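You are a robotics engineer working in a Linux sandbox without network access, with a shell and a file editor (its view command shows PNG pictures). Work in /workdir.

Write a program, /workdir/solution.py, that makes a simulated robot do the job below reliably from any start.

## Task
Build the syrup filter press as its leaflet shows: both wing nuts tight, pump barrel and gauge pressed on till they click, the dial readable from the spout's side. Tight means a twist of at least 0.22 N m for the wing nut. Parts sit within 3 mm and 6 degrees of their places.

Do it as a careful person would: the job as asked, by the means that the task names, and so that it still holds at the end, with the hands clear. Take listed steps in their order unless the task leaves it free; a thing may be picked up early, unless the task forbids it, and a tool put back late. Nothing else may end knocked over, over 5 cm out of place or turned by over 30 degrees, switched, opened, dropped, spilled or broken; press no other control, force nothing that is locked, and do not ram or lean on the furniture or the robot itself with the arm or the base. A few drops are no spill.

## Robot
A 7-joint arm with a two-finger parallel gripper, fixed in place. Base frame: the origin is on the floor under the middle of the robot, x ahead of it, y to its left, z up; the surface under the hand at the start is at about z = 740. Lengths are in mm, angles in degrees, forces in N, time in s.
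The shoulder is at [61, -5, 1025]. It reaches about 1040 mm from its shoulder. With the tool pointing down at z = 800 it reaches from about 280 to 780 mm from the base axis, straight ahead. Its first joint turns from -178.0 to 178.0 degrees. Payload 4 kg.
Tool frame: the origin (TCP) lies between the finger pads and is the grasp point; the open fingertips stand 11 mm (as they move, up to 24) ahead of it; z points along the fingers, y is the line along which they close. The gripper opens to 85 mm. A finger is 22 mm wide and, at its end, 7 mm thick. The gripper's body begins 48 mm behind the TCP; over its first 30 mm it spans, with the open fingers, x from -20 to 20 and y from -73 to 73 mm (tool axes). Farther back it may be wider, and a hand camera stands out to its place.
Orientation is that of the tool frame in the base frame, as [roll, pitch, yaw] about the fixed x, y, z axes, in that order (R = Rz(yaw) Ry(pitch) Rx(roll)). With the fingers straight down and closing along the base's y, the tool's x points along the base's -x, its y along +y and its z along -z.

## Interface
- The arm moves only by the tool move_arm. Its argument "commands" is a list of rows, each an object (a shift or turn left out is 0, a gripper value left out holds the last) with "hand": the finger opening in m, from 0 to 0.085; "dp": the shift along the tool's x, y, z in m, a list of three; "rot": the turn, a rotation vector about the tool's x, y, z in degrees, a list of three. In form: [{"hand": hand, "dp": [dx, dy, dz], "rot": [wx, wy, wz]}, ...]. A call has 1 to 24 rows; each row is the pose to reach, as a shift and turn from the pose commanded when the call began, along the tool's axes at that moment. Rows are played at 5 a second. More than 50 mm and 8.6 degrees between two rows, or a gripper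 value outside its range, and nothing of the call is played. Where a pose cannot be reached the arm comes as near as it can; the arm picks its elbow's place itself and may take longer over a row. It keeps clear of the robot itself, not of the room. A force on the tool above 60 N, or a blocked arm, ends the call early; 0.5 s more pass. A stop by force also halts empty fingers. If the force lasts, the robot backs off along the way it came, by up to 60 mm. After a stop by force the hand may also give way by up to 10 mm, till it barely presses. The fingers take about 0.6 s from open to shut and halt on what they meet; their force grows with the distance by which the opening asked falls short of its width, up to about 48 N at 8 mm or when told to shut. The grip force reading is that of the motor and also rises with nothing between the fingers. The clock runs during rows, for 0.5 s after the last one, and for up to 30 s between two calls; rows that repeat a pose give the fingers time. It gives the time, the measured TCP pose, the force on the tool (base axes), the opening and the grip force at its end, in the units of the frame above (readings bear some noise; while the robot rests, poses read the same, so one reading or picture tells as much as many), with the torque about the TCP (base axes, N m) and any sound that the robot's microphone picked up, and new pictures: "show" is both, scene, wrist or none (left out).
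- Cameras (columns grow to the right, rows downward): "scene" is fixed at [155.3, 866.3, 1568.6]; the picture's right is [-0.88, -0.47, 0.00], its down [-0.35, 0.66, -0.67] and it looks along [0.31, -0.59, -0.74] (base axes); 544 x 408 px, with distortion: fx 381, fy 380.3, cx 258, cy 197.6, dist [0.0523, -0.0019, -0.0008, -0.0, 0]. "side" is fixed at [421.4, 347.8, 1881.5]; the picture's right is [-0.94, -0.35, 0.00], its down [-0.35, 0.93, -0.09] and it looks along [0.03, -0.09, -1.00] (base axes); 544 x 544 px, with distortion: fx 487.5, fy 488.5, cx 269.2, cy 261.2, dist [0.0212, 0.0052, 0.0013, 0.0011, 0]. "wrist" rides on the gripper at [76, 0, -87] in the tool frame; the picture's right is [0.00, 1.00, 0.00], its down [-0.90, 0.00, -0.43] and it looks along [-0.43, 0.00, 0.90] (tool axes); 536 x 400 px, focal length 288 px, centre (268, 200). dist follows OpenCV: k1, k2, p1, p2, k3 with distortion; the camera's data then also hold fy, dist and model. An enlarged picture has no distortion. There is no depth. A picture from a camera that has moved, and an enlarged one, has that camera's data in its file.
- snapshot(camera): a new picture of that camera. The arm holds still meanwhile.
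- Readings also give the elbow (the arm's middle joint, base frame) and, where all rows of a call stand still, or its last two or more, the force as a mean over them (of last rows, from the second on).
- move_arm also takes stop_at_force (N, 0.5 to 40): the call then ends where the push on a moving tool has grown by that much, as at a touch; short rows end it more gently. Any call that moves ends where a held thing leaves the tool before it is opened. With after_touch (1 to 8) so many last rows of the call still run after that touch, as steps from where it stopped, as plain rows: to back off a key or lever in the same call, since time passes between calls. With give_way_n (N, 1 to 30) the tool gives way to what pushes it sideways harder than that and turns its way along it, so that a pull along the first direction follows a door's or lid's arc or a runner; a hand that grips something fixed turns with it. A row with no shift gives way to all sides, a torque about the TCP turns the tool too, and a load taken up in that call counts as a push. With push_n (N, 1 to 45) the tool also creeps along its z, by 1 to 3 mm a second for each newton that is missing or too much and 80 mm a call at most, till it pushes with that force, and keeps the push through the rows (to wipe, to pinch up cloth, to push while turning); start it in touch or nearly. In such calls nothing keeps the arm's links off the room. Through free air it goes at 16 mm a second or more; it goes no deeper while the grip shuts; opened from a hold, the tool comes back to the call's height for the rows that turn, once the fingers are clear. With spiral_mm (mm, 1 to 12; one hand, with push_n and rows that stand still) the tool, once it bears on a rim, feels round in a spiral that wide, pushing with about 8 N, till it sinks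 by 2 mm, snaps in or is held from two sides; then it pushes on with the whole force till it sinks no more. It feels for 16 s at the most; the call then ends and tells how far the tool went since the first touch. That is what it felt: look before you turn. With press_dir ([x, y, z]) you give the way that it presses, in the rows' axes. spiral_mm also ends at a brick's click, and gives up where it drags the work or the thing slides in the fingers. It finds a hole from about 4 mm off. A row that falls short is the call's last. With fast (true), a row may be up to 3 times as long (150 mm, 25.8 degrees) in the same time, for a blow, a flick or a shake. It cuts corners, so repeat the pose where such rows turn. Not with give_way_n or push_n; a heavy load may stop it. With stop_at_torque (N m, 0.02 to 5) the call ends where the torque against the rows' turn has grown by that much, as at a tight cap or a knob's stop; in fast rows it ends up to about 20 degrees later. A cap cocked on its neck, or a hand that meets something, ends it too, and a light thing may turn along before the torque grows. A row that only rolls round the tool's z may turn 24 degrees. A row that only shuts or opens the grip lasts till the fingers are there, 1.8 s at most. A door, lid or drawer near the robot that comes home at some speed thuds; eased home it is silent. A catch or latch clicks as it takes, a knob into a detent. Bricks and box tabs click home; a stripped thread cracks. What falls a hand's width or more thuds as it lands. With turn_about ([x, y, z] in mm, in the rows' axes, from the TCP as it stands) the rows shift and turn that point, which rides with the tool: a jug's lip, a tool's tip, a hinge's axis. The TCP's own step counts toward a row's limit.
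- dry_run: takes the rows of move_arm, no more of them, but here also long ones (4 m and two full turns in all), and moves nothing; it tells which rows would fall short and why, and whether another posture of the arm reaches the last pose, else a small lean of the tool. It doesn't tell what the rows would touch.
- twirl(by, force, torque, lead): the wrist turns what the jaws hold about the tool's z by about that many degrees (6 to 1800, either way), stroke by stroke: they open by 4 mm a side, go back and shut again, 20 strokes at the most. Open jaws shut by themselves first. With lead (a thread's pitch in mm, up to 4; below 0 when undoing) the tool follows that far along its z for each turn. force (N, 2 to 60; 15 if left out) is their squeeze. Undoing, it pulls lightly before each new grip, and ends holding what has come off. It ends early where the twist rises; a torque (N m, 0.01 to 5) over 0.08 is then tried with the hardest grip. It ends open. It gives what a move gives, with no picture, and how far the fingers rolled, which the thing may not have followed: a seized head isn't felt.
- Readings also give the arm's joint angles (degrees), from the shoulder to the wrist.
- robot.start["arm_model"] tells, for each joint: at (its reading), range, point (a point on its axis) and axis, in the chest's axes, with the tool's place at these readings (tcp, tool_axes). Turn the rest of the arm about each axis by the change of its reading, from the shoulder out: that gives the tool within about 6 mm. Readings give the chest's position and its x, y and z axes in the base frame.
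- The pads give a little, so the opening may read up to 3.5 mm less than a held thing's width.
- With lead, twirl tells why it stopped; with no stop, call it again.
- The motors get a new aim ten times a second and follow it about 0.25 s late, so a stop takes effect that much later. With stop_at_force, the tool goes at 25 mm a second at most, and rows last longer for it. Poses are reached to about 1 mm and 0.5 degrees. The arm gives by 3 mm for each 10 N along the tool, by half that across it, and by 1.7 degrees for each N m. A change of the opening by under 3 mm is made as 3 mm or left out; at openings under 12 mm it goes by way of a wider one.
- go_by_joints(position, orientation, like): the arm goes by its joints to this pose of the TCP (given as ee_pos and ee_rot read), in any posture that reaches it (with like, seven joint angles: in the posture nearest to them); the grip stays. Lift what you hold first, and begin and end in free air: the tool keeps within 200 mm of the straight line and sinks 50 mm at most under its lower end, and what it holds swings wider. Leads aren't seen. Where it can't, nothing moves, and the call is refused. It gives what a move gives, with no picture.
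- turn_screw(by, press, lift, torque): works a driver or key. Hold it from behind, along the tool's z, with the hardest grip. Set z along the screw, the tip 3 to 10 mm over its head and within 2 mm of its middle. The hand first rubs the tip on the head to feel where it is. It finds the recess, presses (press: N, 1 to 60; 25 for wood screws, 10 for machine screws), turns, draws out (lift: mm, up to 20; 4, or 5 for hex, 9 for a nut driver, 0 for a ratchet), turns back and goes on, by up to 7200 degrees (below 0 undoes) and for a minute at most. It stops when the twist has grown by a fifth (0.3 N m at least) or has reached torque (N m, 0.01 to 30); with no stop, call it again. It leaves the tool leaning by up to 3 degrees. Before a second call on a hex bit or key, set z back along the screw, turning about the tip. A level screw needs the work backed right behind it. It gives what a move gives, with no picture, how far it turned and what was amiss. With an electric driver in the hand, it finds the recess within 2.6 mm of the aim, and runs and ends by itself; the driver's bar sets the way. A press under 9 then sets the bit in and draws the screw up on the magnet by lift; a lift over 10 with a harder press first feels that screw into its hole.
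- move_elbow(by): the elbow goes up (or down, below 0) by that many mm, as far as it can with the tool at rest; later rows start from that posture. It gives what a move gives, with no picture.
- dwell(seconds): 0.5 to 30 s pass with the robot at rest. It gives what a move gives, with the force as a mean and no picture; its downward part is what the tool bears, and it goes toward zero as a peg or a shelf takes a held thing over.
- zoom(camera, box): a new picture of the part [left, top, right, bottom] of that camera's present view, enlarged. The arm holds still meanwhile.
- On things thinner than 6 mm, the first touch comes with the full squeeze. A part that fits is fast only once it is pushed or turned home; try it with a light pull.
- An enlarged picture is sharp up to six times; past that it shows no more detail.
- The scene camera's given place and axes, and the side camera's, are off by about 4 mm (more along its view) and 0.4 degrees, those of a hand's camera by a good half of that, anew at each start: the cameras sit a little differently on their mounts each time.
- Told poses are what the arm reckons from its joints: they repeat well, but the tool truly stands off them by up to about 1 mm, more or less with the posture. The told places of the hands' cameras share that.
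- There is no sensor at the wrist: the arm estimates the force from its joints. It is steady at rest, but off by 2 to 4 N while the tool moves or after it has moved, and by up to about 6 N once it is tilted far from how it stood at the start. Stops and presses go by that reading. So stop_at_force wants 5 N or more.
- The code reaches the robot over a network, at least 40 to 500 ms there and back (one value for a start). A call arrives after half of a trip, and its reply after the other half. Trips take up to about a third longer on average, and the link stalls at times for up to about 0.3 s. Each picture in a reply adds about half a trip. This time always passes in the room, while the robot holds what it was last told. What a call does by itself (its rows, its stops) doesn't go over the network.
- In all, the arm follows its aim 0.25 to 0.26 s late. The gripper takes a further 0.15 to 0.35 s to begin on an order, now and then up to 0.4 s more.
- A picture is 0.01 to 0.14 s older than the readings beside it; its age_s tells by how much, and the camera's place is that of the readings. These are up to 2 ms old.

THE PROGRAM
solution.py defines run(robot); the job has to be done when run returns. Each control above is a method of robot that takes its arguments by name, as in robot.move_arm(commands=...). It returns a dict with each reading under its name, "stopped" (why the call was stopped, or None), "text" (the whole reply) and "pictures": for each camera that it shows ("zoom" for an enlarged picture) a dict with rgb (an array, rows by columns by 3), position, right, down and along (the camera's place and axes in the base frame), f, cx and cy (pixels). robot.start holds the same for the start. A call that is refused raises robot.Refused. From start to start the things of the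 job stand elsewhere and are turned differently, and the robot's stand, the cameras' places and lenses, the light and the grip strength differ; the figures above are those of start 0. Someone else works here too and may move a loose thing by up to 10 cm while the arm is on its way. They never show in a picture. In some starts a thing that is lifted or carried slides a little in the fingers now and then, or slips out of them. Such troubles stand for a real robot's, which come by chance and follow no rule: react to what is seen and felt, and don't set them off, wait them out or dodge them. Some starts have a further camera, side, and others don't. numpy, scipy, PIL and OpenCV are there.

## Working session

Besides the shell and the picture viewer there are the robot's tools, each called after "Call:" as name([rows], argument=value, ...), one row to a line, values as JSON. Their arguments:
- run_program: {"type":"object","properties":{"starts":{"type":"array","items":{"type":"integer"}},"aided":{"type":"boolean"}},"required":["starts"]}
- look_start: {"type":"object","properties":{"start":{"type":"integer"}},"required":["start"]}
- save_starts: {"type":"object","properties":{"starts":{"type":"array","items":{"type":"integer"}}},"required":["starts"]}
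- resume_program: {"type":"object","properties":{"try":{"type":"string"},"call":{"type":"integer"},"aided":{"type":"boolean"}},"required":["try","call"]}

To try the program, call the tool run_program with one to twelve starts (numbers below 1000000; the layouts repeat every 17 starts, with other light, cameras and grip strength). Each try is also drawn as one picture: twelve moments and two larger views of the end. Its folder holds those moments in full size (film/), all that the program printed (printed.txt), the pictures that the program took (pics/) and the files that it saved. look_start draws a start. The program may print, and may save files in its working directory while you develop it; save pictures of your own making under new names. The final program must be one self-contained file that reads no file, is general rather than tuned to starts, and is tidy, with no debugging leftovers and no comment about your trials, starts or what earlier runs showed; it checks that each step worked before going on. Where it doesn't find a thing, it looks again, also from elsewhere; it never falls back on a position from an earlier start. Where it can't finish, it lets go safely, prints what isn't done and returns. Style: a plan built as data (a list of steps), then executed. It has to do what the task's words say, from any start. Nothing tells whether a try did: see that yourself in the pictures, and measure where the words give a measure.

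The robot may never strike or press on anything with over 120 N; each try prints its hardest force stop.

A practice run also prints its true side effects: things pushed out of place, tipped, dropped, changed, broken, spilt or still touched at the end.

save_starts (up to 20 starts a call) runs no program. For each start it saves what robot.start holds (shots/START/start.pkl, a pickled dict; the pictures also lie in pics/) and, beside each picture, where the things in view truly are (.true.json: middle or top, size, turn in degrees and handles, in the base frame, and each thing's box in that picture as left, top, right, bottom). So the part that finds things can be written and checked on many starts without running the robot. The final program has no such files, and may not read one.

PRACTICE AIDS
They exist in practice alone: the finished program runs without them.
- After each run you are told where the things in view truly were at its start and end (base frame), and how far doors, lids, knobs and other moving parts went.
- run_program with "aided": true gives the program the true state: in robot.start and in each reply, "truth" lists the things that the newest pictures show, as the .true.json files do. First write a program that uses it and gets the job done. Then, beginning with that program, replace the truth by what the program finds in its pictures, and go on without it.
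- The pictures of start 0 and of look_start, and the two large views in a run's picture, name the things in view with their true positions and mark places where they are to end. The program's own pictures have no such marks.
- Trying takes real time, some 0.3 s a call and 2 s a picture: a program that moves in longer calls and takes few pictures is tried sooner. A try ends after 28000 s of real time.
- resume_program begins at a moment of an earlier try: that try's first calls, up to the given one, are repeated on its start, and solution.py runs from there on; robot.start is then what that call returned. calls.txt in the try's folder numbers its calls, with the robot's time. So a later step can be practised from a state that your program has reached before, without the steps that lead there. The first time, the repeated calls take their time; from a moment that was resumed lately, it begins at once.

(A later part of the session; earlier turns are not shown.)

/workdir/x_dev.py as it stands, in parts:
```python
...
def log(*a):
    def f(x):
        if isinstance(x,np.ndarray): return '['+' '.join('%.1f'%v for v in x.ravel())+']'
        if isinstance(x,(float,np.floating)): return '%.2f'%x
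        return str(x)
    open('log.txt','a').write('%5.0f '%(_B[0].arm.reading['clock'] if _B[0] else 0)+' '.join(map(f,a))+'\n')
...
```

View /workdir/v/m.png

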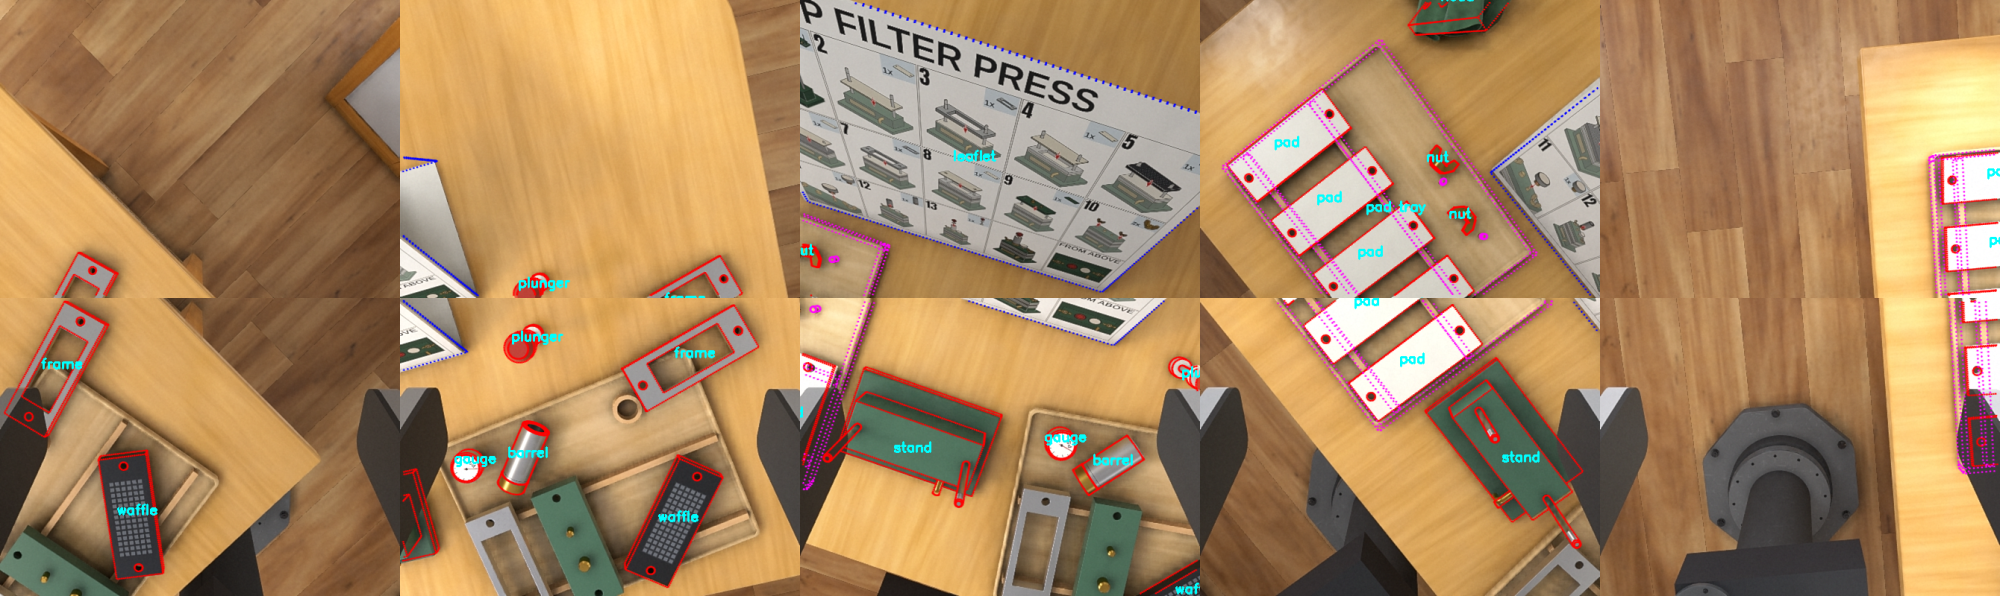

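Call:
run_program(starts=[45,46,47,48,49,50], aided=true)

```text
start 45: the program ran to its end; ended at 4332 s after 1876 calls; force stops 0; side effects: fp plate was dropped, not set down; fp frame1 was dropped, not set down; picture: runs/021_start45/film.png
truly, at the start (base frame, mm): filter press stand middle [406.0, 236.0, 809.0], turned -90.0 degrees; filter pad middle [378.0, 647.0, 760.0], turned 0.0 degrees; open frame middle [322.0, 50.0, 764.0], turned 10.0 degrees; filter pad middle [378.0, 559.0, 760.0], turned 0.0 degrees; waffle plate middle [337.0, -156.0, 764.0], turned 142.0 degrees; filter pad middle [378.0, 471.0, 760.0], turned 0.0 degrees; open frame middle [529.0, -219.0, 756.0], turned -74.0 degrees; filter pad middle [378.0, 383.0, 760.0], turned 0.0 degrees; head plate middle [337.0, -36.0, 771.0], turned 10.0 degrees; pump plunger middle [596.0, -40.0, 792.0], turned 20.0 degrees; wing nut middle [523.0, 514.0, 755.0], turned 104.0 degrees; wing nut middle [503.0, 438.0, 755.0], turned -86.0 degrees; pump barrel middle [456.0, 4.0, 762.0], turned 54.0 degrees; pressure gauge middle [462.0, 70.0, 760.0], turned 35.0 degrees; filter press leaflet middle [679.0, 263.0, 873.0], turned -87.0 degrees; press plate tray middle [386.0, -73.0, 750.0], turned -80.0 degrees
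truly, at the end (base frame, mm): filter press stand middle [406.0, 236.0, 809.0], turned -90.0 degrees; filter pad middle [378.0, 647.0, 760.0], turned 0.0 degrees; open frame middle [405.0, 237.0, 801.0], turned 90.0 degrees; filter pad middle [405.0, 237.0, 809.0], turned -90.0 degrees; waffle plate middle [405.0, 235.0, 818.0], turned 90.0 degrees; filter pad middle [405.0, 235.0, 792.0], turned -90.0 degrees; open frame middle [529.0, -219.0, 756.0], turned -74.0 degrees; filter pad middle [407.0, 236.0, 826.0], turned -89.0 degrees; head plate middle [337.0, -36.0, 771.0], turned 10.0 degrees; pump plunger middle [596.0, -40.0, 792.0], turned 20.0 degrees; wing nut middle [524.0, 512.0, 755.0], turned 103.0 degrees; wing nut middle [504.0, 435.0, 755.0], turned -86.0 degrees; pump barrel middle [455.0, 3.0, 763.0], turned 54.0 degrees; pressure gauge middle [462.0, 70.0, 760.0], turned 35.0 degrees; filter press leaflet middle [680.0, 263.0, 873.0], turned -87.0 degrees; press plate tray middle [386.0, -73.0, 750.0], turned -80.0 degrees
Stopped, as the stand was not found. Not done: third pad, second frame, fourth pad, head plate, first wing nut, second wing nut, gauge, pump barrel, plunger.

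start 46: the program ran to its end; ended at 1470 s after 967 calls; force stops 0; side effects: fp plate was dropped, not set down; fp head was dropped, not set down; picture: runs/021_start46/film.png
truly, at the start (base frame, mm): filter press stand middle [516.0, 220.0, 809.0], turned 162.0 degrees; filter pad middle [428.0, 647.0, 760.0], turned 0.0 degrees; open frame middle [391.0, 65.0, 764.0], turned -2.0 degrees; filter pad middle [428.0, 559.0, 760.0], turned 0.0 degrees; waffle plate middle [385.0, -110.0, 764.0], turned -2.0 degrees; filter pad middle [428.0, 471.0, 760.0], turned 0.0 degrees; open frame middle [383.0, -198.0, 764.0], turned -2.0 degrees; filter pad middle [428.0, 383.0, 760.0], turned 0.0 degrees; head plate middle [388.0, -23.0, 771.0], turned -2.0 degrees; pump plunger middle [629.0, -56.0, 792.0], turned 83.0 degrees; wing nut middle [647.0, 510.0, 749.0], turned -57.0 degrees; wing nut middle [564.0, 372.0, 755.0], turned -67.0 degrees; pump barrel middle [638.0, -110.0, 756.0], turned -22.0 degrees; pressure gauge middle [520.0, 44.0, 760.0], turned -92.0 degrees; press plate tray middle [429.0, -68.0, 750.0], turned -92.0 degrees; filter press leaflet middle [745.0, 218.0, 873.0], turned -88.0 degrees
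truly, at the end (base frame, mm): filter press stand middle [516.0, 220.0, 809.0], turned 162.0 degrees; filter pad middle [515.0, 219.0, 792.0], turned -18.0 degrees; open frame middle [516.0, 219.0, 801.0], turned -18.0 degrees; filter pad middle [516.0, 219.0, 843.0], turned -18.0 degrees; waffle plate middle [517.0, 220.0, 818.0], turned -17.0 degrees; filter pad middle [516.0, 220.0, 809.0], turned -19.0 degrees; open frame middle [515.0, 220.0, 835.0], turned -17.0 degrees; filter pad middle [516.0, 220.0, 826.0], turned -17.0 degrees; head plate middle [516.0, 218.0, 859.0], turned 162.0 degrees; pump plunger middle [629.0, -56.0, 792.0], turned 83.0 degrees; wing nut middle [578.0, 200.0, 881.0], turned -3.0 degrees; wing nut middle [453.0, 239.0, 881.0], turned 12.0 degrees; pump barrel middle [638.0, -110.0, 756.0], turned -22.0 degrees; pressure gauge middle [480.0, 48.0, 760.0], turned 112.0 degrees
Stopped, as the arm cannot get there. Not done: gauge, pump barrel, plunger.

start 47: the program ran to its end; ended at 3426 s after 2112 calls; force stops 0; side effects: fp plunger was dropped, not set down; fp frame1 was dropped, not set down; picture: runs/021_start47/film.png
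truly, at the start (base frame, mm): filter press stand middle [532.0, 168.0, 809.0], turned -16.0 degrees; filter pad middle [478.0, 597.0, 760.0], turned 0.0 degrees; open frame middle [420.0, 23.0, 764.0], turned 3.0 degrees; filter pad middle [478.0, 509.0, 760.0], turned 0.0 degrees; waffle plate middle [394.0, -148.0, 762.0], turned -175.0 degrees; filter pad middle [478.0, 421.0, 760.0], turned 0.0 degrees; open frame middle [439.0, -284.0, 760.0], turned -12.0 degrees; filter pad middle [478.0, 333.0, 760.0], turned 0.0 degrees; head plate middle [425.0, -65.0, 771.0], turned 3.0 degrees; pump plunger middle [696.0, -74.0, 792.0], turned -142.0 degrees; wing nut middle [697.0, 492.0, 749.0], turned -167.0 degrees; wing nut middle [608.0, 355.0, 757.0], turned -90.0 degrees; pump barrel middle [555.0, -129.0, 762.0], turned 126.0 degrees; pressure gauge middle [551.0, 13.0, 760.0], turned -87.0 degrees; filter pad tray middle [520.0, 465.0, 749.0], turned -90.0 degrees
truly, at the end (base frame, mm): filter press stand middle [532.0, 168.0, 809.0], turned -16.0 degrees; filter pad middle [533.0, 168.0, 809.0], turned -17.0 degrees; open frame middle [532.0, 169.0, 835.0], turned -16.0 degrees; filter pad middle [533.0, 170.0, 843.0], turned -16.0 degrees; waffle plate middle [533.0, 169.0, 818.0], turned 163.0 degrees; filter pad middle [532.0, 168.0, 826.0], turned -17.0 degrees; open frame middle [533.0, 169.0, 801.0], turned -17.0 degrees; filter pad middle [533.0, 168.0, 792.0], turned -16.0 degrees; head plate middle [533.0, 168.0, 859.0], turned -16.0 degrees; pump plunger middle [513.0, 174.0, 931.0], turned 36.0 degrees; wing nut middle [595.0, 150.0, 881.0], turned -91.0 degrees; wing nut middle [469.0, 187.0, 881.0], turned -31.0 degrees; pump barrel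 middle [513.0, 174.0, 902.0], turned -85.0 degrees; pressure gauge middle [555.0, 162.0, 876.0], turned -17.0 degrees; filter press leaflet middle [789.0, 192.0, 873.0], turned -95.0 degrees
The filter press is built.

start 48: the program ran to its end; ended at 4506 s after 2707 calls; force stops 0; side effects: fp head was dropped, not set down; fp plate was dropped, not set down; fp gauge was dropped, not set down; fp frame1 was dropped, not set down; picture: runs/021_start48/film.png
truly, at the start (base frame, mm): filter press stand middle [510.0, 178.0, 809.0], turned 79.0 degrees; filter pad middle [478.0, 597.0, 760.0], turned 0.0 degrees; open frame middle [478.0, 27.0, 764.0], turned 0.0 degrees; filter pad middle [478.0, 509.0, 760.0], turned 0.0 degrees; waffle plate middle [479.0, -180.0, 764.0], turned -178.0 degrees; filter pad middle [478.0, 421.0, 760.0], turned 0.0 degrees; open frame middle [608.0, -244.0, 761.0], turned 93.0 degrees; filter pad middle [478.0, 333.0, 760.0], turned 0.0 degrees; head plate middle [478.0, -61.0, 771.0], turned 0.0 degrees; pump plunger middle [688.0, -60.0, 792.0], turned -41.0 degrees; wing nut middle [619.0, 489.0, 755.0], turned 139.0 degrees; wing nut middle [608.0, 355.0, 757.0], turned -90.0 degrees; pump barrel middle [618.0, -113.0, 762.0], turned -1.0 degrees; pressure gauge middle [594.0, -15.0, 760.0], turned 36.0 degrees; filter pad tray middle [520.0, 465.0, 749.0], turned -90.0 degrees
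truly, at the end (base frame, mm): 
Stopped, as the gauge was not found. Not done: gauge, pump barrel, plunger.

start 49: the program ran to its end; ended at 3313 s after 2058 calls; force stops 0; side effects: fp plate was dropped, not set down; fp gauge was dropped, not set down; picture: runs/021_start49/film.png
truly, at the start (base frame, mm): filter press stand middle [384.0, 422.0, 809.0], turned -40.0 degrees; filter pad middle [22.0, 654.0, 760.0], turned 45.0 degrees; open frame middle [425.0, 251.0, 764.0], turned 45.0 degrees; filter pad middle [84.0, 592.0, 760.0], turned 45.0 degrees; waffle plate middle [549.0, 127.0, 764.0], turned 45.0 degrees; filter pad middle [146.0, 530.0, 760.0], turned 45.0 degrees; open frame middle [586.0, 0.0, 760.0], turned -157.0 degrees; filter pad middle [209.0, 467.0, 760.0], turned 45.0 degrees; head plate middle [487.0, 189.0, 771.0], turned 45.0 degrees; pump plunger middle [635.0, 258.0, 798.0], turned -34.0 degrees; wing nut middle [266.0, 719.0, 749.0], turned 145.0 degrees; wing nut middle [285.0, 575.0, 757.0], turned -45.0 degrees; pump barrel middle [561.0, 278.0, 762.0], turned 4.0 degrees; pressure gauge middle [514.0, 359.0, 760.0], turned 131.0 degrees; press plate tray middle [548.0, 187.0, 750.0], turned -45.0 degrees
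truly, at the end (base frame, mm): filter press stand middle [384.0, 422.0, 809.0], turned -40.0 degrees; filter pad middle [384.0, 423.0, 826.0], turned -40.0 degrees; open frame middle [385.0, 423.0, 835.0], turned 140.0 degrees; filter pad middle [384.0, 422.0, 843.0], turned -41.0 degrees; waffle plate middle [384.0, 422.0, 818.0], turned 140.0 degrees; filter pad middle [385.0, 423.0, 792.0], turned 140.0 degrees; open frame middle [384.0, 423.0, 801.0], turned -40.0 degrees; filter pad middle [384.0, 423.0, 809.0], turned -40.0 degrees; head plate middle [385.0, 423.0, 859.0], turned -40.0 degrees; pump plunger middle [635.0, 257.0, 798.0], turned -34.0 degrees; wing nut middle [334.0, 464.0, 881.0], turned 155.0 degrees; wing nut middle [435.0, 379.0, 881.0], turned -90.0 degrees; pump barrel middle [563.0, 278.0, 763.0], turned 3.0 degrees; pressure gauge middle [528.0, 293.0, 760.0], turned -38.0 degrees; press plate tray middle [548.0, 187.0, 750.0], turned -45.0 degrees; filter press leaflet middle [568.0, 577.0, 873.0], turned -49.0 degrees
Stopped, as the gauge was not found. Not done: gauge, pump barrel, plunger.

start 50: the program ran to its end; ended at 2466 s after 1570 calls; force stops 0; side effects: none; picture: runs/021_start50/film.png
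truly, at the start (base frame, mm): filter press stand middle [457.0, 74.0, 809.0], turned 178.0 degrees; filter pad middle [428.0, 497.0, 760.0], turned 0.0 degrees; open frame middle [404.0, -79.0, 764.0], turned 1.0 degrees; filter pad middle [428.0, 409.0, 760.0], turned 0.0 degrees; waffle plate middle [408.0, -255.0, 764.0], turned 1.0 degrees; filter pad middle [428.0, 321.0, 760.0], turned 0.0 degrees; open frame middle [336.0, -389.0, 757.0], turned 43.0 degrees; filter pad middle [428.0, 233.0, 760.0], turned 0.0 degrees; head plate middle [406.0, -167.0, 771.0], turned 1.0 degrees; pump plunger middle [531.0, -253.0, 798.0], turned -115.0 degrees; wing nut middle [561.0, 447.0, 755.0], turned 125.0 degrees; wing nut middle [560.0, 313.0, 755.0], turned 73.0 degrees; pump barrel middle [647.0, -212.0, 756.0], turned -14.0 degrees; pressure gauge middle [533.0, -69.0, 760.0], turned -141.0 degrees; filter pad tray middle [470.0, 365.0, 749.0], turned -90.0 degrees; filter press leaflet middle [755.0, 82.0, 873.0], turned -90.0 degrees
truly, at the end (base frame, mm): filter press stand middle [457.0, 74.0, 809.0], turned 178.0 degrees; filter pad middle [457.0, 75.0, 809.0], turned -1.0 degrees; open frame middle [458.0, 75.0, 835.0], turned -2.0 degrees; filter pad middle [456.0, 73.0, 826.0], turned -2.0 degrees; waffle plate middle [458.0, 73.0, 818.0], turned -1.0 degrees; filter pad middle [457.0, 74.0, 843.0], turned -1.0 degrees; open frame middle [457.0, 74.0, 801.0], turned 179.0 degrees; filter pad middle [457.0, 74.0, 792.0], turned -2.0 degrees; head plate middle [458.0, 74.0, 859.0], turned 179.0 degrees; pump plunger middle [531.0, -252.0, 798.0], turned -115.0 degrees; wing nut middle [391.0, 76.0, 881.0], turned 28.0 degrees; wing nut middle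 [523.0, 72.0, 881.0], turned -47.0 degrees; pump barrel middle [647.0, -212.0, 756.0], turned -14.0 degrees; pressure gauge middle [435.0, 75.0, 877.0], turned 179.0 degrees; press plate tray middle [449.0, -210.0, 750.0], turned -89.0 degrees; filter press leaflet middle [765.0, 81.0, 873.0], turned -88.0 degrees
Stopped, as the barrel is not where it was. Not done: pump barrel, plunger.
```

```bash
cd /workdir; for s in 45 46 47 48 49 50; do d=runs/021_start$s; echo "## $s drops $(grep -c DROP $d/log.txt) pushes $(grep -c 'push .* from' $d/log.txt) surveys $(grep -c stock $d/log.txt)"; awk '/=====/{s=$3" "$4} /TROUBLE|push [a-z]+ .*from|stock/{if($0!~/test drop/) print substr($0,1,100) " @" s}' $d/log.txt | awk '{k=$2 $3 $4 $5 $6; c[k]++; if(c[k]<=2 && !($2=="stock" && n++>3)) print}' | head -22; done
```

```text
## 45 drops 7 pushes 14 surveys 21
   34 stock s1 [] @
  409 push pad -1.00 [-1.0 -0.0 0.0] 30 from [579.4 237.0 776.3] slant 0.00 @second pad
  589 push waffle -1.00 [-1.0 -0.1 0.0] 30 from [391.5 110.4 844.5] slant 0.00 @waffle plate
  636 push waffle -1.00 [0.1 -1.0 0.0] 30 from [344.4 138.4 792.8] slant 15.00 @waffle plate
  684 push waffle -1.00 [1.0 0.1 0.0] 30 from [259.8 94.2 780.0] slant 15.00 @waffle plate
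  720 push waffle -0.50 [1.0 0.1 0.0] 45 from [284.7 100.0 778.1] slant 0.00 @waffle plate
  755 push waffle -1.00 [1.0 0.1 0.0] 30 from [325.1 105.5 779.9] slant 0.00 @waffle plate
  899 push waffle -1.00 [-0.0 -1.0 0.0] 30 from [406.5 276.7 875.8] slant 0.00 @waffle plate
  930 push waffle -1.00 [1.0 -0.0 0.0] 30 from [361.3 235.0 840.8] slant 0.00 @waffle plate
  967 push waffle -1.00 [-0.0 1.0 0.0] 30 from [407.3 195.2 874.9] slant 0.00 @waffle plate
 1005 push waffle -1.00 [-1.0 -0.0 0.0] 30 from [452.4 234.3 840.8] slant 0.00 @waffle plate
 1066 TROUBLE the arm was stopped: stopped in row 5: the held thing left the tool; the commanded pos @third pad
 1133 push pad -1.00 [-0.4 0.9 0.0] 30 from [312.6 283.4 784.0] slant 0.00 @third pad
 1165 push pad -0.50 [-0.9 -0.4 0.0] 45 from [339.1 297.2 809.8] slant 0.00 @third pad
 1200 push pad 1.00 [-1.0 0.2 0.0] 45 from [348.4 279.3 820.8] slant 0.00 @third pad
 1242 push pad 1.00 [-0.6 -0.8 0.0] 45 from [340.7 324.8 811.8] slant 0.00 @third pad
 1388 stock s140 ['pad'] @third pad
 1530 stock s147 ['pad'] @third pad
 1601 TROUBLE the pad was not found @third pad
 1716 stock s160 [] @third pad
 1924 TROUBLE the stand was not found @third pad
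 2221 TROUBLE the stand was not found @third pad
## 46 drops 9 pushes 0 surveys 3
   29 stock s1 [] @
  288 TROUBLE the waffle slipped out of the fingers @waffle plate
 1145 TROUBLE the first wing nut does not stay in its place @first wing
 1340 stock s202 [] @gauge 
 1414 stock s209 [] @gauge 
 1414 TROUBLE the arm cannot get there @gauge 
 1427 TROUBLE the arm cannot get there @gauge 
## 47 drops 14 pushes 21 surveys 9
   27 stock s1 [] @
  108 push pad -1.00 [1.0 -0.3 0.0] 30 from [473.9 113.0 820.2] slant 0.00 @first pad
  188 push pad -0.50 [-0.3 -1.0 0.0] 15 from [523.6 131.7 814.7] slant 0.00 @first pad
  221 push pad 0.00 [-1.0 0.3 0.0] 60 from [607.4 70.2 785.8] slant 0.00 @first pad
  252 push pad 1.00 [-1.0 -0.1 0.0] 15 from [524.1 110.9 786.4] slant 0.00 @first pad
  278 push pad 5.00 [-0.9 0.4 0.0] 30 from [544.0 77.3 785.0] slant 0.00 @first pad
  433 TROUBLE the arm was stopped: stopped in row 10: the held thing left the tool; the commanded po @first frame
  763 push frame -1.00 [-1.0 0.1 0.0] 30 from [598.8 60.1 790.0] slant 0.00 @second frame
  801 push frame -1.00 [-1.0 0.1 0.0] 30 from [510.9 78.3 790.0] slant 0.00 @second frame
  832 push frame -1.00 [-0.1 -1.0 0.0] 30 from [478.1 116.9 804.9] slant 0.00 @second frame
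  872 push frame 0.50 [-0.4 0.9 0.0] 30 from [496.0 37.7 787.9] slant 15.00 @second frame
  910 push frame -1.00 [-1.0 0.3 0.0] 30 from [560.1 73.9 785.1] slant 0.00 @second frame
 1096 push pad 5.00 [1.0 -0.3 0.0] 60 from [456.3 270.7 769.7] slant 0.00 @fourth pad
 1129 push pad 7.50 [0.3 1.0 0.0] 10 from [601.7 212.2 806.5] slant 0.00 @fourth pad
 1162 push pad 11.75 [-1.0 0.3 0.0] 45 from [666.7 224.0 773.6] slant 15.00 @fourth pad
 1203 push pad 24.50 [1.0 -0.3 0.0] 45 from [481.8 276.6 766.1] slant 15.00 @fourth pad
 1478 TROUBLE the arm was stopped: stopped in row 4: the held thing left the tool; the commanded pos @first wing
 1634 push nut -1.00 [-1.0 0.0 0.0] 30 from [601.8 301.9 780.8] slant 0.00 @second wing
 1693 TROUBLE the fingers missed the nut @second wing
 1717 push nut -1.00 [-0.9 0.3 0.0] 30 from [568.4 293.5 780.7] slant 0.00 @second wing
 1752 push nut 5.50 [0.9 -0.5 0.0] 15 from [491.3 320.4 780.6] slant 0.00 @second wing
 1884 push nut -1.00 [0.4 -0.9 0.0] 30 from [390.6 186.5 770.9] slant 15.00 @second wing
## 48 drops 17 pushes 15 surveys 25
   29 stock s1 [] @
  114 push pad -1.00 [0.6 -0.8 0.0] 30 from [331.8 335.1 765.0] slant 0.00 @first pad
  263 TROUBLE the arm was stopped: stopped in row 3: the held thing left the tool; the commanded pos @first frame
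  422 TROUBLE the pad slipped out of the fingers @second pad
  842 push frame 0.00 [-1.0 0.2 0.0] 60 from [461.3 194.6 826.0] slant 0.00 @second frame
  874 push frame 1.00 [-0.2 -1.0 0.0] 60 from [456.2 288.7 782.6] slant 0.00 @second frame
  900 push frame 0.50 [-1.0 0.2 0.0] 45 from [456.1 177.6 826.0] slant 0.00 @second frame
  926 push frame 1.50 [0.3 -0.9 0.0] 30 from [401.3 272.6 765.0] slant 0.00 @second frame
  969 push frame 1.50 [-1.0 -0.3 0.0] 60 from [434.7 171.1 800.1] slant 0.00 @second frame
 1013 push frame 5.50 [-1.0 0.2 0.0] 45 from [455.8 168.8 826.0] slant 0.00 @second frame
 1038 push frame 6.00 [-0.2 -1.0 0.0] 30 from [442.3 236.0 809.1] slant 0.00 @second frame
 1074 push frame 7.50 [0.3 -0.9 0.0] 30 from [399.0 264.8 765.0] slant 0.00 @second frame
 1109 push frame 2.00 [-0.7 0.7 0.0] 45 from [426.9 177.5 790.9] slant 0.00 @second frame
 1145 push frame 7.00 [-1.0 -0.3 0.0] 45 from [432.4 167.6 795.5] slant 0.00 @second frame
 1173 TROUBLE the second frame does not stay in its place @second frame
 1185 push frame 5.50 [-0.2 -1.0 0.0] 15 from [407.5 176.9 777.0] slant 0.00 @second frame
 1475 push head -1.00 [-1.0 -0.0 0.0] 30 from [698.3 138.3 793.6] slant 0.00 @head plate
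 1513 push head 0.50 [-0.6 0.8 0.0] 30 from [683.3 99.7 791.2] slant 0.00 @head plate
 1629 TROUBLE the nut slipped out of the fingers @first wing
 1734 push nut -1.00 [-0.8 0.7 0.0] 30 from [635.8 464.9 782.0] slant 15.00 @second wing
 1820 TROUBLE the nut slipped out of the fingers @second wing
 1897 TROUBLE the arm was stopped: stopped in row 5: the held thing left the tool; the commanded pos @second wing
## 49 drops 12 pushes 7 surveys 19
   28 stock s1 [] @
  111 push pad -1.00 [1.0 -0.3 0.0] 30 from [191.6 393.5 787.2] slant 0.00 @first pad
  139 push pad -1.00 [-0.3 -1.0 0.0] 30 from [286.3 414.6 772.1] slant 0.00 @first pad
  230 push pad 5.00 [-0.6 0.8 0.0] 60 from [517.5 440.8 765.0] slant 0.00 @first pad
  277 push pad 2.00 [-0.7 0.8 0.0] 120 from [479.4 486.1 765.0] slant 0.00 @first pad
  318 push pad -0.50 [0.6 -0.8 0.0] 15 from [293.2 703.3 772.2] slant 15.00 @first pad
 1202 push nut -1.00 [-0.6 0.8 0.0] 30 from [315.4 558.4 810.1] slant 0.00 @first wing
 1545 push gauge -0.50 [-0.5 -0.9 0.0] 15 from [486.2 385.6 777.4] slant 30.00 @gauge 
 1577 TROUBLE the gauge is not where it was @gauge 
 1678 stock s212 [] @gauge 
 1756 stock s219 [] @gauge 
 1807 TROUBLE the gauge was not found @gauge 
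 1879 stock s232 [] @gauge 
 2001 TROUBLE the gauge was not found @gauge 
## 50 drops 7 pushes 0 surveys 1
   31 stock s1 [] @
  413 TROUBLE the waffle slipped out of the fingers @waffle plate
  619 TROUBLE the pad slipped out of the fingers @fourth pad
  840 TROUBLE the fingers met something on their way to the nut @first wing
 1169 TROUBLE the first wing nut does not stay in its place @first wing
 1483 TROUBLE the first wing nut does not stay in its place @first wing
 1703 TROUBLE the fingers missed the nut @first wing
 1753 TROUBLE the nut slipped out of the fingers @first wing
 1859 TROUBLE the fingers missed the nut @second wing
 1904 TROUBLE the nut slipped out of the fingers @second wing
 2100 TROUBLE the barrel is not where it was @pump barrel
 2145 TROUBLE the barrel is not where it was @pump barrel
```

```bash
cd /workdir && awk '$1>=540 && $1<=1345' runs/021_start45/log.txt | grep -v "  tray\|push down\|CHECKPOINT\|held \|gripped\|at grip\|measure\|^ *[0-9]* grip " | awk '!/search/ || /k[0-9]+$/' | cut -c1-120 | head -90
```

```text
  564 DROP 5 waffle [358.0 97.9 904.0]
  567 TROUBLE the arm was stopped on its way: test drop
  581 search waffle 0.67 [356.5 103.0 749.9] 24.08 k64 k65
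  589 search waffle 0.69 [356.3 102.8 750.6] 23.90 k66 k67
  589 sits waffle plate [-51.3 -132.8 -62.6] 84.76 23.90
  589 push waffle -1.00 [-1.0 -0.1 0.0] 30 from [391.5 110.4 844.5] slant 0.00
  619 pushed TOUCH [27.5 5.2 10.6] [0.2 1.9 -1.0]
  636 search waffle 0.68 [349.1 103.6 750.1] 22.71 k68 k69
  636 sits waffle plate [-58.5 -131.9 -63.1] 85.11 22.71
  636 push waffle -1.00 [0.1 -1.0 0.0] 30 from [344.4 138.4 792.8] slant 15.00
  666 pushed TOUCH [-4.0 31.3 7.1] [-0.7 -0.3 0.7]
  684 search waffle 0.58 [349.1 103.7 751.4] 23.65 k70 k71
  684 sits waffle plate [-58.5 -131.8 -61.8] 85.44 23.65
  684 push waffle -1.00 [1.0 0.1 0.0] 30 from [259.8 94.2 780.0] slant 15.00
  706 pushed None [0.1 -0.1 0.3] [-0.4 0.8 0.0]
  720 search waffle 0.65 [380.4 106.9 750.2] 23.39 k72 k73
  720 sits waffle plate [-27.2 -128.6 -63.0] 87.25 23.39
  720 push waffle -0.50 [1.0 0.1 0.0] 45 from [284.7 100.0 778.1] slant 0.00
  739 pushed None [-0.0 0.4 0.5] [-1.4 -0.7 -0.5]
  755 search waffle 0.66 [424.0 111.1 750.6] 22.64 k74 k75
  755 sits waffle plate [16.4 -124.4 -62.6] 88.06 22.64
  755 push waffle -1.00 [1.0 0.1 0.0] 30 from [325.1 105.5 779.9] slant 0.00
  780 pushed None [0.5 -0.2 -0.6] [-0.7 0.7 -0.1]
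  793 search waffle 0.77 [450.3 112.7 750.3] 19.83 k76 k77
  793 sits waffle plate [42.7 -122.9 -62.9] 85.68 19.83
  826    HEARD thud
  826 DROP 6 waffle [488.6 203.8 929.8]
  829 TROUBLE the arm was stopped on its way: test drop
  842 search waffle 0.65 [498.5 194.1 745.7] 4.98 k81 k82
  851 search waffle 0.51 [498.3 193.7 745.4] 4.27 k83 k84
  851 sits waffle plate [90.8 -41.8 -67.8] 7.34 4.27
  886 over [0.1 -0.4 2.7] [-0.0 0.1 0.1] [0.0 0.0 -2.4]
  890 slide None [0.3 -0.1 -2.6] [0.3 0.8 -2.2]
  899 search waffle 0.73 [406.6 234.8 811.5] 1.16 k90 k91
  899 sits waffle plate [0.4 -1.0 -4.3] 1.19 1.16
  899 push waffle -1.00 [-0.0 -1.0 0.0] 30 from [406.5 276.7 875.8] slant 0.00
  912 pushed TOUCH [-0.2 30.4 6.9] [1.3 -1.2 1.4]
  923 search waffle 0.80 [406.6 234.6 810.1] 1.19 k92 k93
  930 search waffle 0.76 [406.4 234.8 810.6] 0.99 k94 k95
  930 sits waffle plate [0.1 -1.0 -5.2] 1.09 0.99
  930 push waffle -1.00 [1.0 -0.0 0.0] 30 from [361.3 235.0 840.8] slant 0.00
  950 pushed TOUCH [-29.9 -0.6 0.4] [0.1 0.2 -1.0]
  958   gone waffle 0.50 [406.4 234.8 887.8]
  961 search waffle 0.79 [407.6 234.4 810.4] 1.17 k96 k97
  967 search waffle 0.62 [407.4 234.2 810.5] 1.20 k98 k99
  967 sits waffle plate [1.2 -1.6 -5.3] 1.22 1.20
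  967 push waffle -1.00 [-0.0 1.0 0.0] 30 from [407.3 195.2 874.9] slant 0.00
  988 pushed TOUCH [-0.4 -30.7 6.9] [-0.6 -1.6 1.6]
  998 search waffle 0.80 [407.2 234.5 811.0] 1.48 k100 k101
 1005 search waffle 0.77 [407.4 234.2 810.5] 0.43 k102 k103
 1005 sits waffle plate [1.2 -1.6 -5.3] 0.44 0.43
 1005 push waffle -1.00 [-1.0 -0.0 0.0] 30 from [452.4 234.3 840.8] slant 0.00
 1024 pushed TOUCH [28.4 -0.1 1.3] [1.8 0.5 -0.2]
 1032   gone waffle 0.51 [405.8 234.2 887.8]
 1036 search waffle 0.75 [405.2 234.0 813.8] 1.37 k104 k105
 1042 search waffle 0.67 [404.3 234.7 812.4] 4.07 k106 k107
 1042 sits waffle plate [-1.9 -1.1 -3.4] 4.07 4.07
 1042 ===== third pad
 1048 search pad 0.85 [378.6 382.6 757.9] 0.18 k108 k109
 1048 sits third pad [-27.7 146.8 -69.9] 89.50 0.18
 1082 search pad 0.65 [378.9 382.8 757.4] 1.13 k112 k113
 1082 sits third pad [-27.3 147.1 -70.4] 89.54 1.13
 1109 DROP 7 pad [319.8 285.7 906.7]
 1112 TROUBLE the arm was stopped on its way: test drop
 1126 search pad 0.79 [312.1 286.8 750.4] 19.51 k117 k118
 1133 search pad 0.84 [312.3 286.3 750.7] 20.30 k119 k120
 1133 sits third pad [-93.9 50.5 -77.1] 29.62 20.30
 1133 push pad -1.00 [-0.4 0.9 0.0] 30 from [312.6 283.4 784.0] slant 0.00
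 1151 pushed TOUCH [6.1 -16.2 11.4] [0.1 -0.8 1.1]
 1165 search pad 0.83 [312.3 286.4 750.2] 19.90 k121 k122
 1165 sits third pad [-94.0 50.7 -77.6] 29.28 19.90
 1165 push pad -0.50 [-0.9 -0.4 0.0] 45 from [339.1 297.2 809.8] slant 0.00
 1187 pushed TOUCH [40.9 16.2 7.5] [0.7 0.4 0.9]
 1200 search pad 0.87 [310.8 285.6 750.4] 18.66 k123 k124
 1200 sits third pad [-95.5 49.8 -77.4] 27.86 18.66
 1200 push pad 1.00 [-1.0 0.2 0.0] 45 from [348.4 279.3 820.8] slant 0.00
 1228 pushed TOUCH [44.4 -6.6 8.0] [-0.5 1.1 0.3]
 1242 search pad 0.86 [309.1 285.9 749.9] 18.00 k125 k126
 1242 sits third pad [-97.2 50.1 -77.9] 26.98 18.00
 1242 push pad 1.00 [-0.6 -0.8 0.0] 45 from [340.7 324.8 811.8] slant 0.00
 1265 pushed None [0.5 0.3 0.0] [-0.6 0.7 -0.2]
 1278 search pad 0.88 [290.0 268.6 740.6] 0.26 k127 k128
 1278 sits third pad [-116.3 32.8 -87.1] 23.34 0.26
 1312 over [-0.1 -0.2 3.0] [-0.1 -0.0 -0.3] [-1.2 0.3 0.9]
 1316 slide None [0.5 0.2 -3.4] [0.2 -0.2 -0.7]
 1324 search pad 0.05 [407.3 235.6 812.1] 0.17 k134 k135
 1333   gone stand 0.50 [406.4 235.4 812.5]
 1341 search pad 0.10 [407.9 236.3 825.5] 8.45 k136 k137
```

```bash
cd /workdir && export OMP_NUM_THREADS=1; grep "measure stand\|search stand" runs/021_start45/log.txt | head -14 | cut -c1-100; cat t_m.py; python3 t_m.py 021_start45:131,134,135,136,137,90
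```

```text
   34 search stand 0.49 [406.0 236.2 738.9] 0.04
  157 measure stand 0.51 [0.4 -0.9 -0.0] [-0.0 0.0 -0.2] k14
  273 measure stand 0.48 [-1.1 0.3 1.6] [0.2 0.1 0.3] k30
  484 measure stand 0.45 [2.1 -0.0 0.7] [-0.1 0.0 -0.3] k55
  878 measure stand 0.42 [-1.4 0.2 2.6] [-0.1 0.0 0.0] k88
 1304 measure stand 0.45 [0.1 -0.7 -0.2] [-0.2 0.0 0.2] k132
 1333 search stand 0.08 [406.0 235.7 740.7] 0.05
 1333 search stand 0.05 [406.3 235.7 740.0] 0.05
 1350 search stand 0.07 [407.2 235.5 740.0] 0.03
 1350 search stand 0.03 [406.2 235.6 739.7] 0.02
 1388 search stand 0.19 [406.4 236.0 744.4] 0.32
 1424 search stand 0.09 [406.1 235.3 740.5] 0.02
 1424 search stand 0.09 [406.1 235.3 740.5] 0.02
 1433 search stand 0.08 [406.0 235.6 740.7] 0.03
# t_m.py run:n,n,n ... : picture with overlay + mask of the right colours
from dev import *
load('a_base','b_shapes','c_kin','d_pic','e_find','g_plan')
top,bot=[],[]
for a in sys.argv[1:]:
    r,ns=a.split(':'); run=sorted(glob.glob('runs/*'+r))[-1]
    for n in ns.split(','):
        p,d=kept('%s/k%03d.pkl'%(run,int(n))); S=SHAPES[d['kind']]; F,e=fit(S,d['frame'],[p],[1,1,1,1,1,1]); c,b=agreement(S,F,[p]); dr=p.drawing(S,F)
        im=overlay(p,[(S,F,(255,0,0))]); cv2.putText(im,'%s e%.2f c%.2f'%(n,e,c),(4,22),0,.8,(0,0,255),2); top.append(im); s=''
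        for i,col in enumerate(COLOURS):
            m=cv2.erode(np.uint8(dr==i),np.ones((5,5)))>0
            if m.sum()>50: s+=' %s %.2f '%(col,p.coloured(col)[m].mean())+' '.join('%.2f..%.2f'%tuple(np.percentile(p.hues[m][:,j],(10,90))) for j in range(3))+';'
        print(r,n,s)
sheet(top,cols=4,size=(402,300))
021_start45 131  white 0.99 0.23..0.54 -0.27..-0.25 0.45..0.47;
021_start45 134  white 0.99 0.32..0.39 -0.27..-0.25 0.46..0.47;
021_start45 135  white 0.99 0.34..0.40 -0.27..-0.25 0.46..0.47;
021_start45 136  white 0.97 0.34..0.44 -0.27..-0.25 0.46..0.47;
021_start45 137  white 0.96 0.35..0.46 -0.27..-0.25 0.45..0.47;
021_start45 90  black 1.00 -1.28..-0.46 -0.32..-0.27 0.54..0.58;
```

View /workdir/v/m.png

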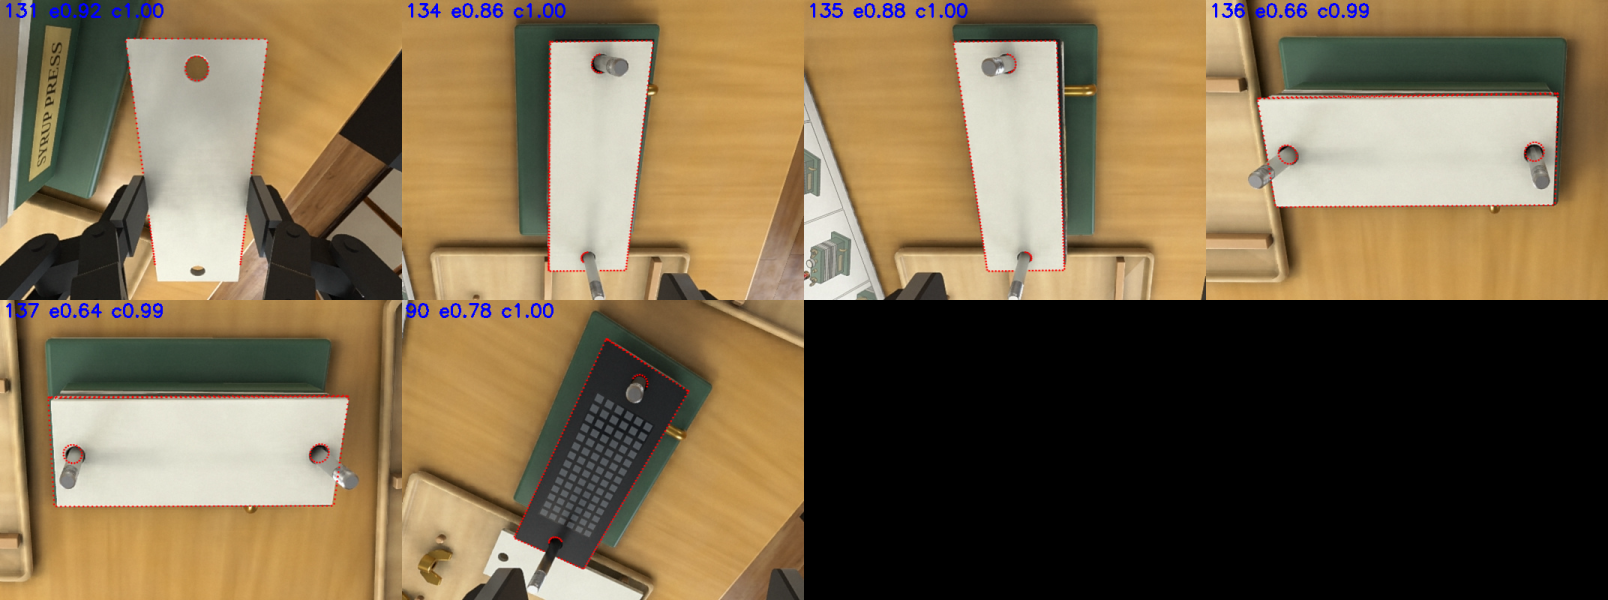

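```bash
cd /workdir && cat > dg.sh <<'E'
#!/bin/bash
# dg.sh RUN_startK from to [n]: condensed log
awk -v a=$2 -v b=$3 '$1>=a && $1<=b' runs/$1/log.txt | grep -v "  tray\|push down\|CHECKPOINT\|measure\|test drop\| over \|HEARD thud" | awk '!/search/ || /k[0-9]+$/' | sed 's/ True slant/ T/;s/ False slant/ F/;s/first wing nut/nut/;s/second wing nut/nut/' | awk '/ grip /&&!/at grip/{g=$0;next} {if(g)print g; g=""; print}' | awk '!/ sits /' | cut -c1-105 | head -${4:-60}
E
chmod +x dg.sh; ./dg.sh 021_start46 820 1430 100
```

```text
  821 held nut 0.42 [2.5 1.2 -2.5] [0.5 10.6 -0.8] k118
  826 down TOUCH [-0.0 0.1 -1.6] [-0.3 -2.7 -1.6] slant 10.50
  833 search nut 0.69 [561.2 307.5 747.6] 89.54 k119 k120
  838 grip nut 23 F 10.00 [3.5 20.7 11.7]
  845 at grip None [0.5 -0.0 1.2] [-0.1 -1.9 1.3] room 1.57
  847 gripped 22.70 38.90 [-1.3 -2.3 3.2]
  849 held nut 0.74 [-0.4 -0.5 0.4] [-0.9 -2.4 -1.8] k123
  851 held nut 0.76 [0.3 0.0 -0.3] [-0.3 0.6 -0.3] k124
  856 down None [0.7 -0.1 -3.5] [-0.6 -4.4 1.6] slant 11.60
  864 search nut 0.59 [563.4 313.7 748.5] 89.41 k125 k126
  869 grip nut 23 F 0.00 [6.5 16.8 11.7]
  876 at grip None [0.5 0.4 3.0] [-0.7 -1.8 -2.3] room 2.40
  878 gripped 22.70 39.40 [-2.1 -2.0 0.8]
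  880 held nut 0.77 [-1.1 0.2 1.4] [-0.7 -1.0 -0.0] k129
  882 held nut 0.71 [-0.4 0.0 1.1] [-0.0 -25.1 0.1] k130
  892   gone nut 0.15 [552.5 307.9 771.0]
  897 search nut 0.68 [552.9 307.8 746.6] 89.64 k131 k132
  909 grip nut 11 F 10.00 [-19.4 17.9 20.9]
  916 at grip None [0.0 0.3 0.6] [-1.0 -2.3 0.1] room 7.24
  917 gripped 12.50 36.70 [-1.1 -2.3 0.1]
  919 held nut 0.59 [-0.4 -0.5 1.4] [-0.7 2.0 -3.9] k135
  921 held nut 0.69 [0.3 -0.1 -0.6] [-2.0 1.0 -1.1] k136
  926 down None [0.1 0.3 -4.8] [-1.0 -1.2 -1.5] slant 11.02
  934 search nut 0.56 [561.2 316.4 748.4] 89.15 k137 k138
  939 grip nut 11 F 10.00 [-19.0 18.1 20.8]
  946 at grip None [-0.3 -0.3 -0.2] [-0.1 -1.2 -1.8] room 3.77
  947 gripped 11.50 33.10 [-0.1 -1.2 -1.8]
  949 held nut 0.69 [2.1 -1.2 -3.0] [-1.4 3.2 -5.4] k141
  951 held nut 0.64 [-0.2 -0.0 0.5] [-0.4 -0.2 -0.3] k142
  956 down None [0.4 0.1 -4.8] [-1.4 0.4 -0.8] slant 10.10
  964 search nut 0.54 [565.9 316.4 747.7] 89.70 k143 k144
  969 grip nut 11 F 10.00 [-19.0 18.1 20.8]
  977 at grip None [0.7 -0.2 0.1] [0.2 -1.1 -0.8] room 6.54
  978 gripped 12.50 36.20 [0.2 -1.1 -0.8]
  979 held nut 0.71 [0.2 -0.9 0.6] [-1.8 2.5 -4.3] k147
  982 held nut 0.68 [-0.1 -0.1 0.1] [-0.7 0.0 -0.3] k148
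  987 down TOUCH [-0.2 0.0 -1.9] [-0.8 -1.5 -0.9] slant 10.00
  994 search nut 0.56 [557.7 318.0 748.2] 89.70 k149 k150
  999 grip nut 11 F 10.00 [-19.1 18.0 20.8]
 1006 at grip None [0.4 0.0 -0.3] [-0.6 -1.2 -0.8] room 4.25
 1007 gripped 12.00 31.30 [-0.6 -1.2 -0.8]
 1009 held nut 0.60 [1.4 -0.5 -0.7] [-1.3 -1.4 -4.1] k153
 1011 held nut 0.65 [0.2 -0.5 -1.7] [-0.6 4.6 -1.3] k154
 1016 down None [0.4 -0.3 -5.2] [0.0 -1.3 -1.9] slant 15.30
 1024 search nut 0.58 [563.1 319.6 747.4] 89.43 k155 k156
 1028 grip nut 38 T 0.00 [-4.4 13.8 13.1]
 1036 at grip None [-0.0 -0.1 0.2] [-2.1 -2.4 -1.6] room -0.25
 1038 gripped 37.60 39.10 [-2.3 -2.6 -0.2]
 1039 held nut 0.64 [-0.5 0.0 0.5] [-0.3 2.9 -0.6] k159
 1047 held nut 0.65 [-0.6 -0.1 1.1] [-0.9 -0.3 -0.3] k160
 1051 down TOUCH [0.0 -0.1 0.7] [-0.7 -1.3 -1.4] slant 1.30
 1058 search nut 0.56 [431.3 413.1 753.8] 89.08 k161 k162
 1074 grip nut 38 T 10.00 [-4.9 13.4 19.4]
 1081 at grip None [-0.5 -0.3 -1.6] [-1.2 -4.6 6.7] room 1.40
 1083 gripped 37.10 37.40 [-1.8 -3.2 6.4]
 1084 held nut 0.69 [-3.2 0.1 2.5] [1.4 -0.4 0.6] k165
 1094 held nut 0.73 [0.4 -0.0 -0.5] [-0.1 -0.0 0.1] k166
 1099 down TOUCH [0.1 0.3 -0.7] [0.5 -4.3 -0.7] slant 60.26
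 1109   gone nut 0.40 [426.1 476.2 756.2]
 1112 search nut 0.64 [418.6 479.5 745.0] 1.91 k167 k168
 1117 grip nut 38 T 0.02 [0.0 0.4 28.8]
 1123 at grip None [0.0 -0.3 -0.0] [-0.1 -1.2 -2.2] room 7.45
 1124 gripped 37.60 39.60 [-0.1 -1.0 -2.2]
 1126 held nut 0.76 [-1.0 -0.2 0.3] [-0.4 0.0 0.1] k171
 1135 held nut 0.53 [-0.2 0.0 0.7] [0.2 2.5 -0.2] k173
 1141 slide TOUCH [-0.3 2.4 3.9] [-1.3 -2.7 -0.4]
 1145 TROUBLE the nut does not stay in its place
 1152 search nut 0.57 [452.8 239.6 868.7] 1.51 k174 k175
 1152 ===== nut
 1166 search nut 0.74 [656.8 515.7 749.3] 91.55 k176 k177
 1171 grip nut 38 T 20.00 [0.2 16.5 22.2]
 1178 at grip None [0.1 -0.2 1.1] [0.0 -2.9 -2.4] room 1.40
 1180 gripped 38.10 39.10 [-1.7 -1.8 1.3]
 1181 held nut 0.76 [-1.2 -0.7 2.6] [-0.7 -0.2 -0.1] k180
 1191 held nut 0.62 [0.6 -0.1 -1.1] [-0.2 0.7 -0.2] k181
 1196 DROP 8 nut [430.2 459.9 761.1]
 1208   gone nut 0.38 [430.2 459.9 761.1]
 1211 search nut 0.61 [423.0 463.7 744.5] 0.88 k182 k183
 1217 grip nut 38 T 0.35 [0.0 -0.2 28.8]
 1223 at grip None [0.3 0.5 -0.8] [0.3 -1.3 -2.1] room 8.20
 1225 gripped 37.60 39.00 [0.5 -1.2 -1.8]
 1226 held nut 0.74 [-1.4 0.6 1.7] [0.1 0.2 -0.1] k186
 1236 held nut 0.68 [0.2 0.0 -0.3] [-0.2 0.1 0.1] k188
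 1242 slide TOUCH [-0.1 -1.6 4.7] [-1.1 -1.4 -1.0]
 1249 search nut 0.57 [578.7 198.8 868.3] 0.99 k189 k190
 1249 ===== gauge
 1256 search gauge 0.71 [518.5 45.0 752.8] 58.35 k191 k192
 1264 grip gauge 36 T 10.00 [6.9 4.5 28.3]
 1271 at grip None [-0.1 0.3 -0.5] [-0.7 -2.8 -0.5] room 5.24
 1273 gripped 35.20 39.20 [-1.7 -2.2 -0.8]
 1274 held gauge 0.68 [0.3 0.3 0.4] [-0.2 1.4 0.2] k195
 1280 DROP 9 gauge [482.3 -5.6 875.6]
 1296 search gauge 0.31 [479.6 46.9 730.6] 1.64 k196 k197
 1301 search gauge 0.13 [480.0 47.3 732.2] 0.06 k198 k199
 1315 search gauge 0.12 [622.2 -125.1 748.8] 3.67 k200 k201
 1340 stock s202 []
 1364 search gauge 0.09 [630.8 -130.9 745.0] 4.27 k203 k204
 1375 search gauge 0.16 [624.1 -130.7 747.2] 7.32 k205 k206
 1388 search gauge 0.11 [493.2 43.0 748.8] 4.14 k207 k208
 1414 stock s209 []
```

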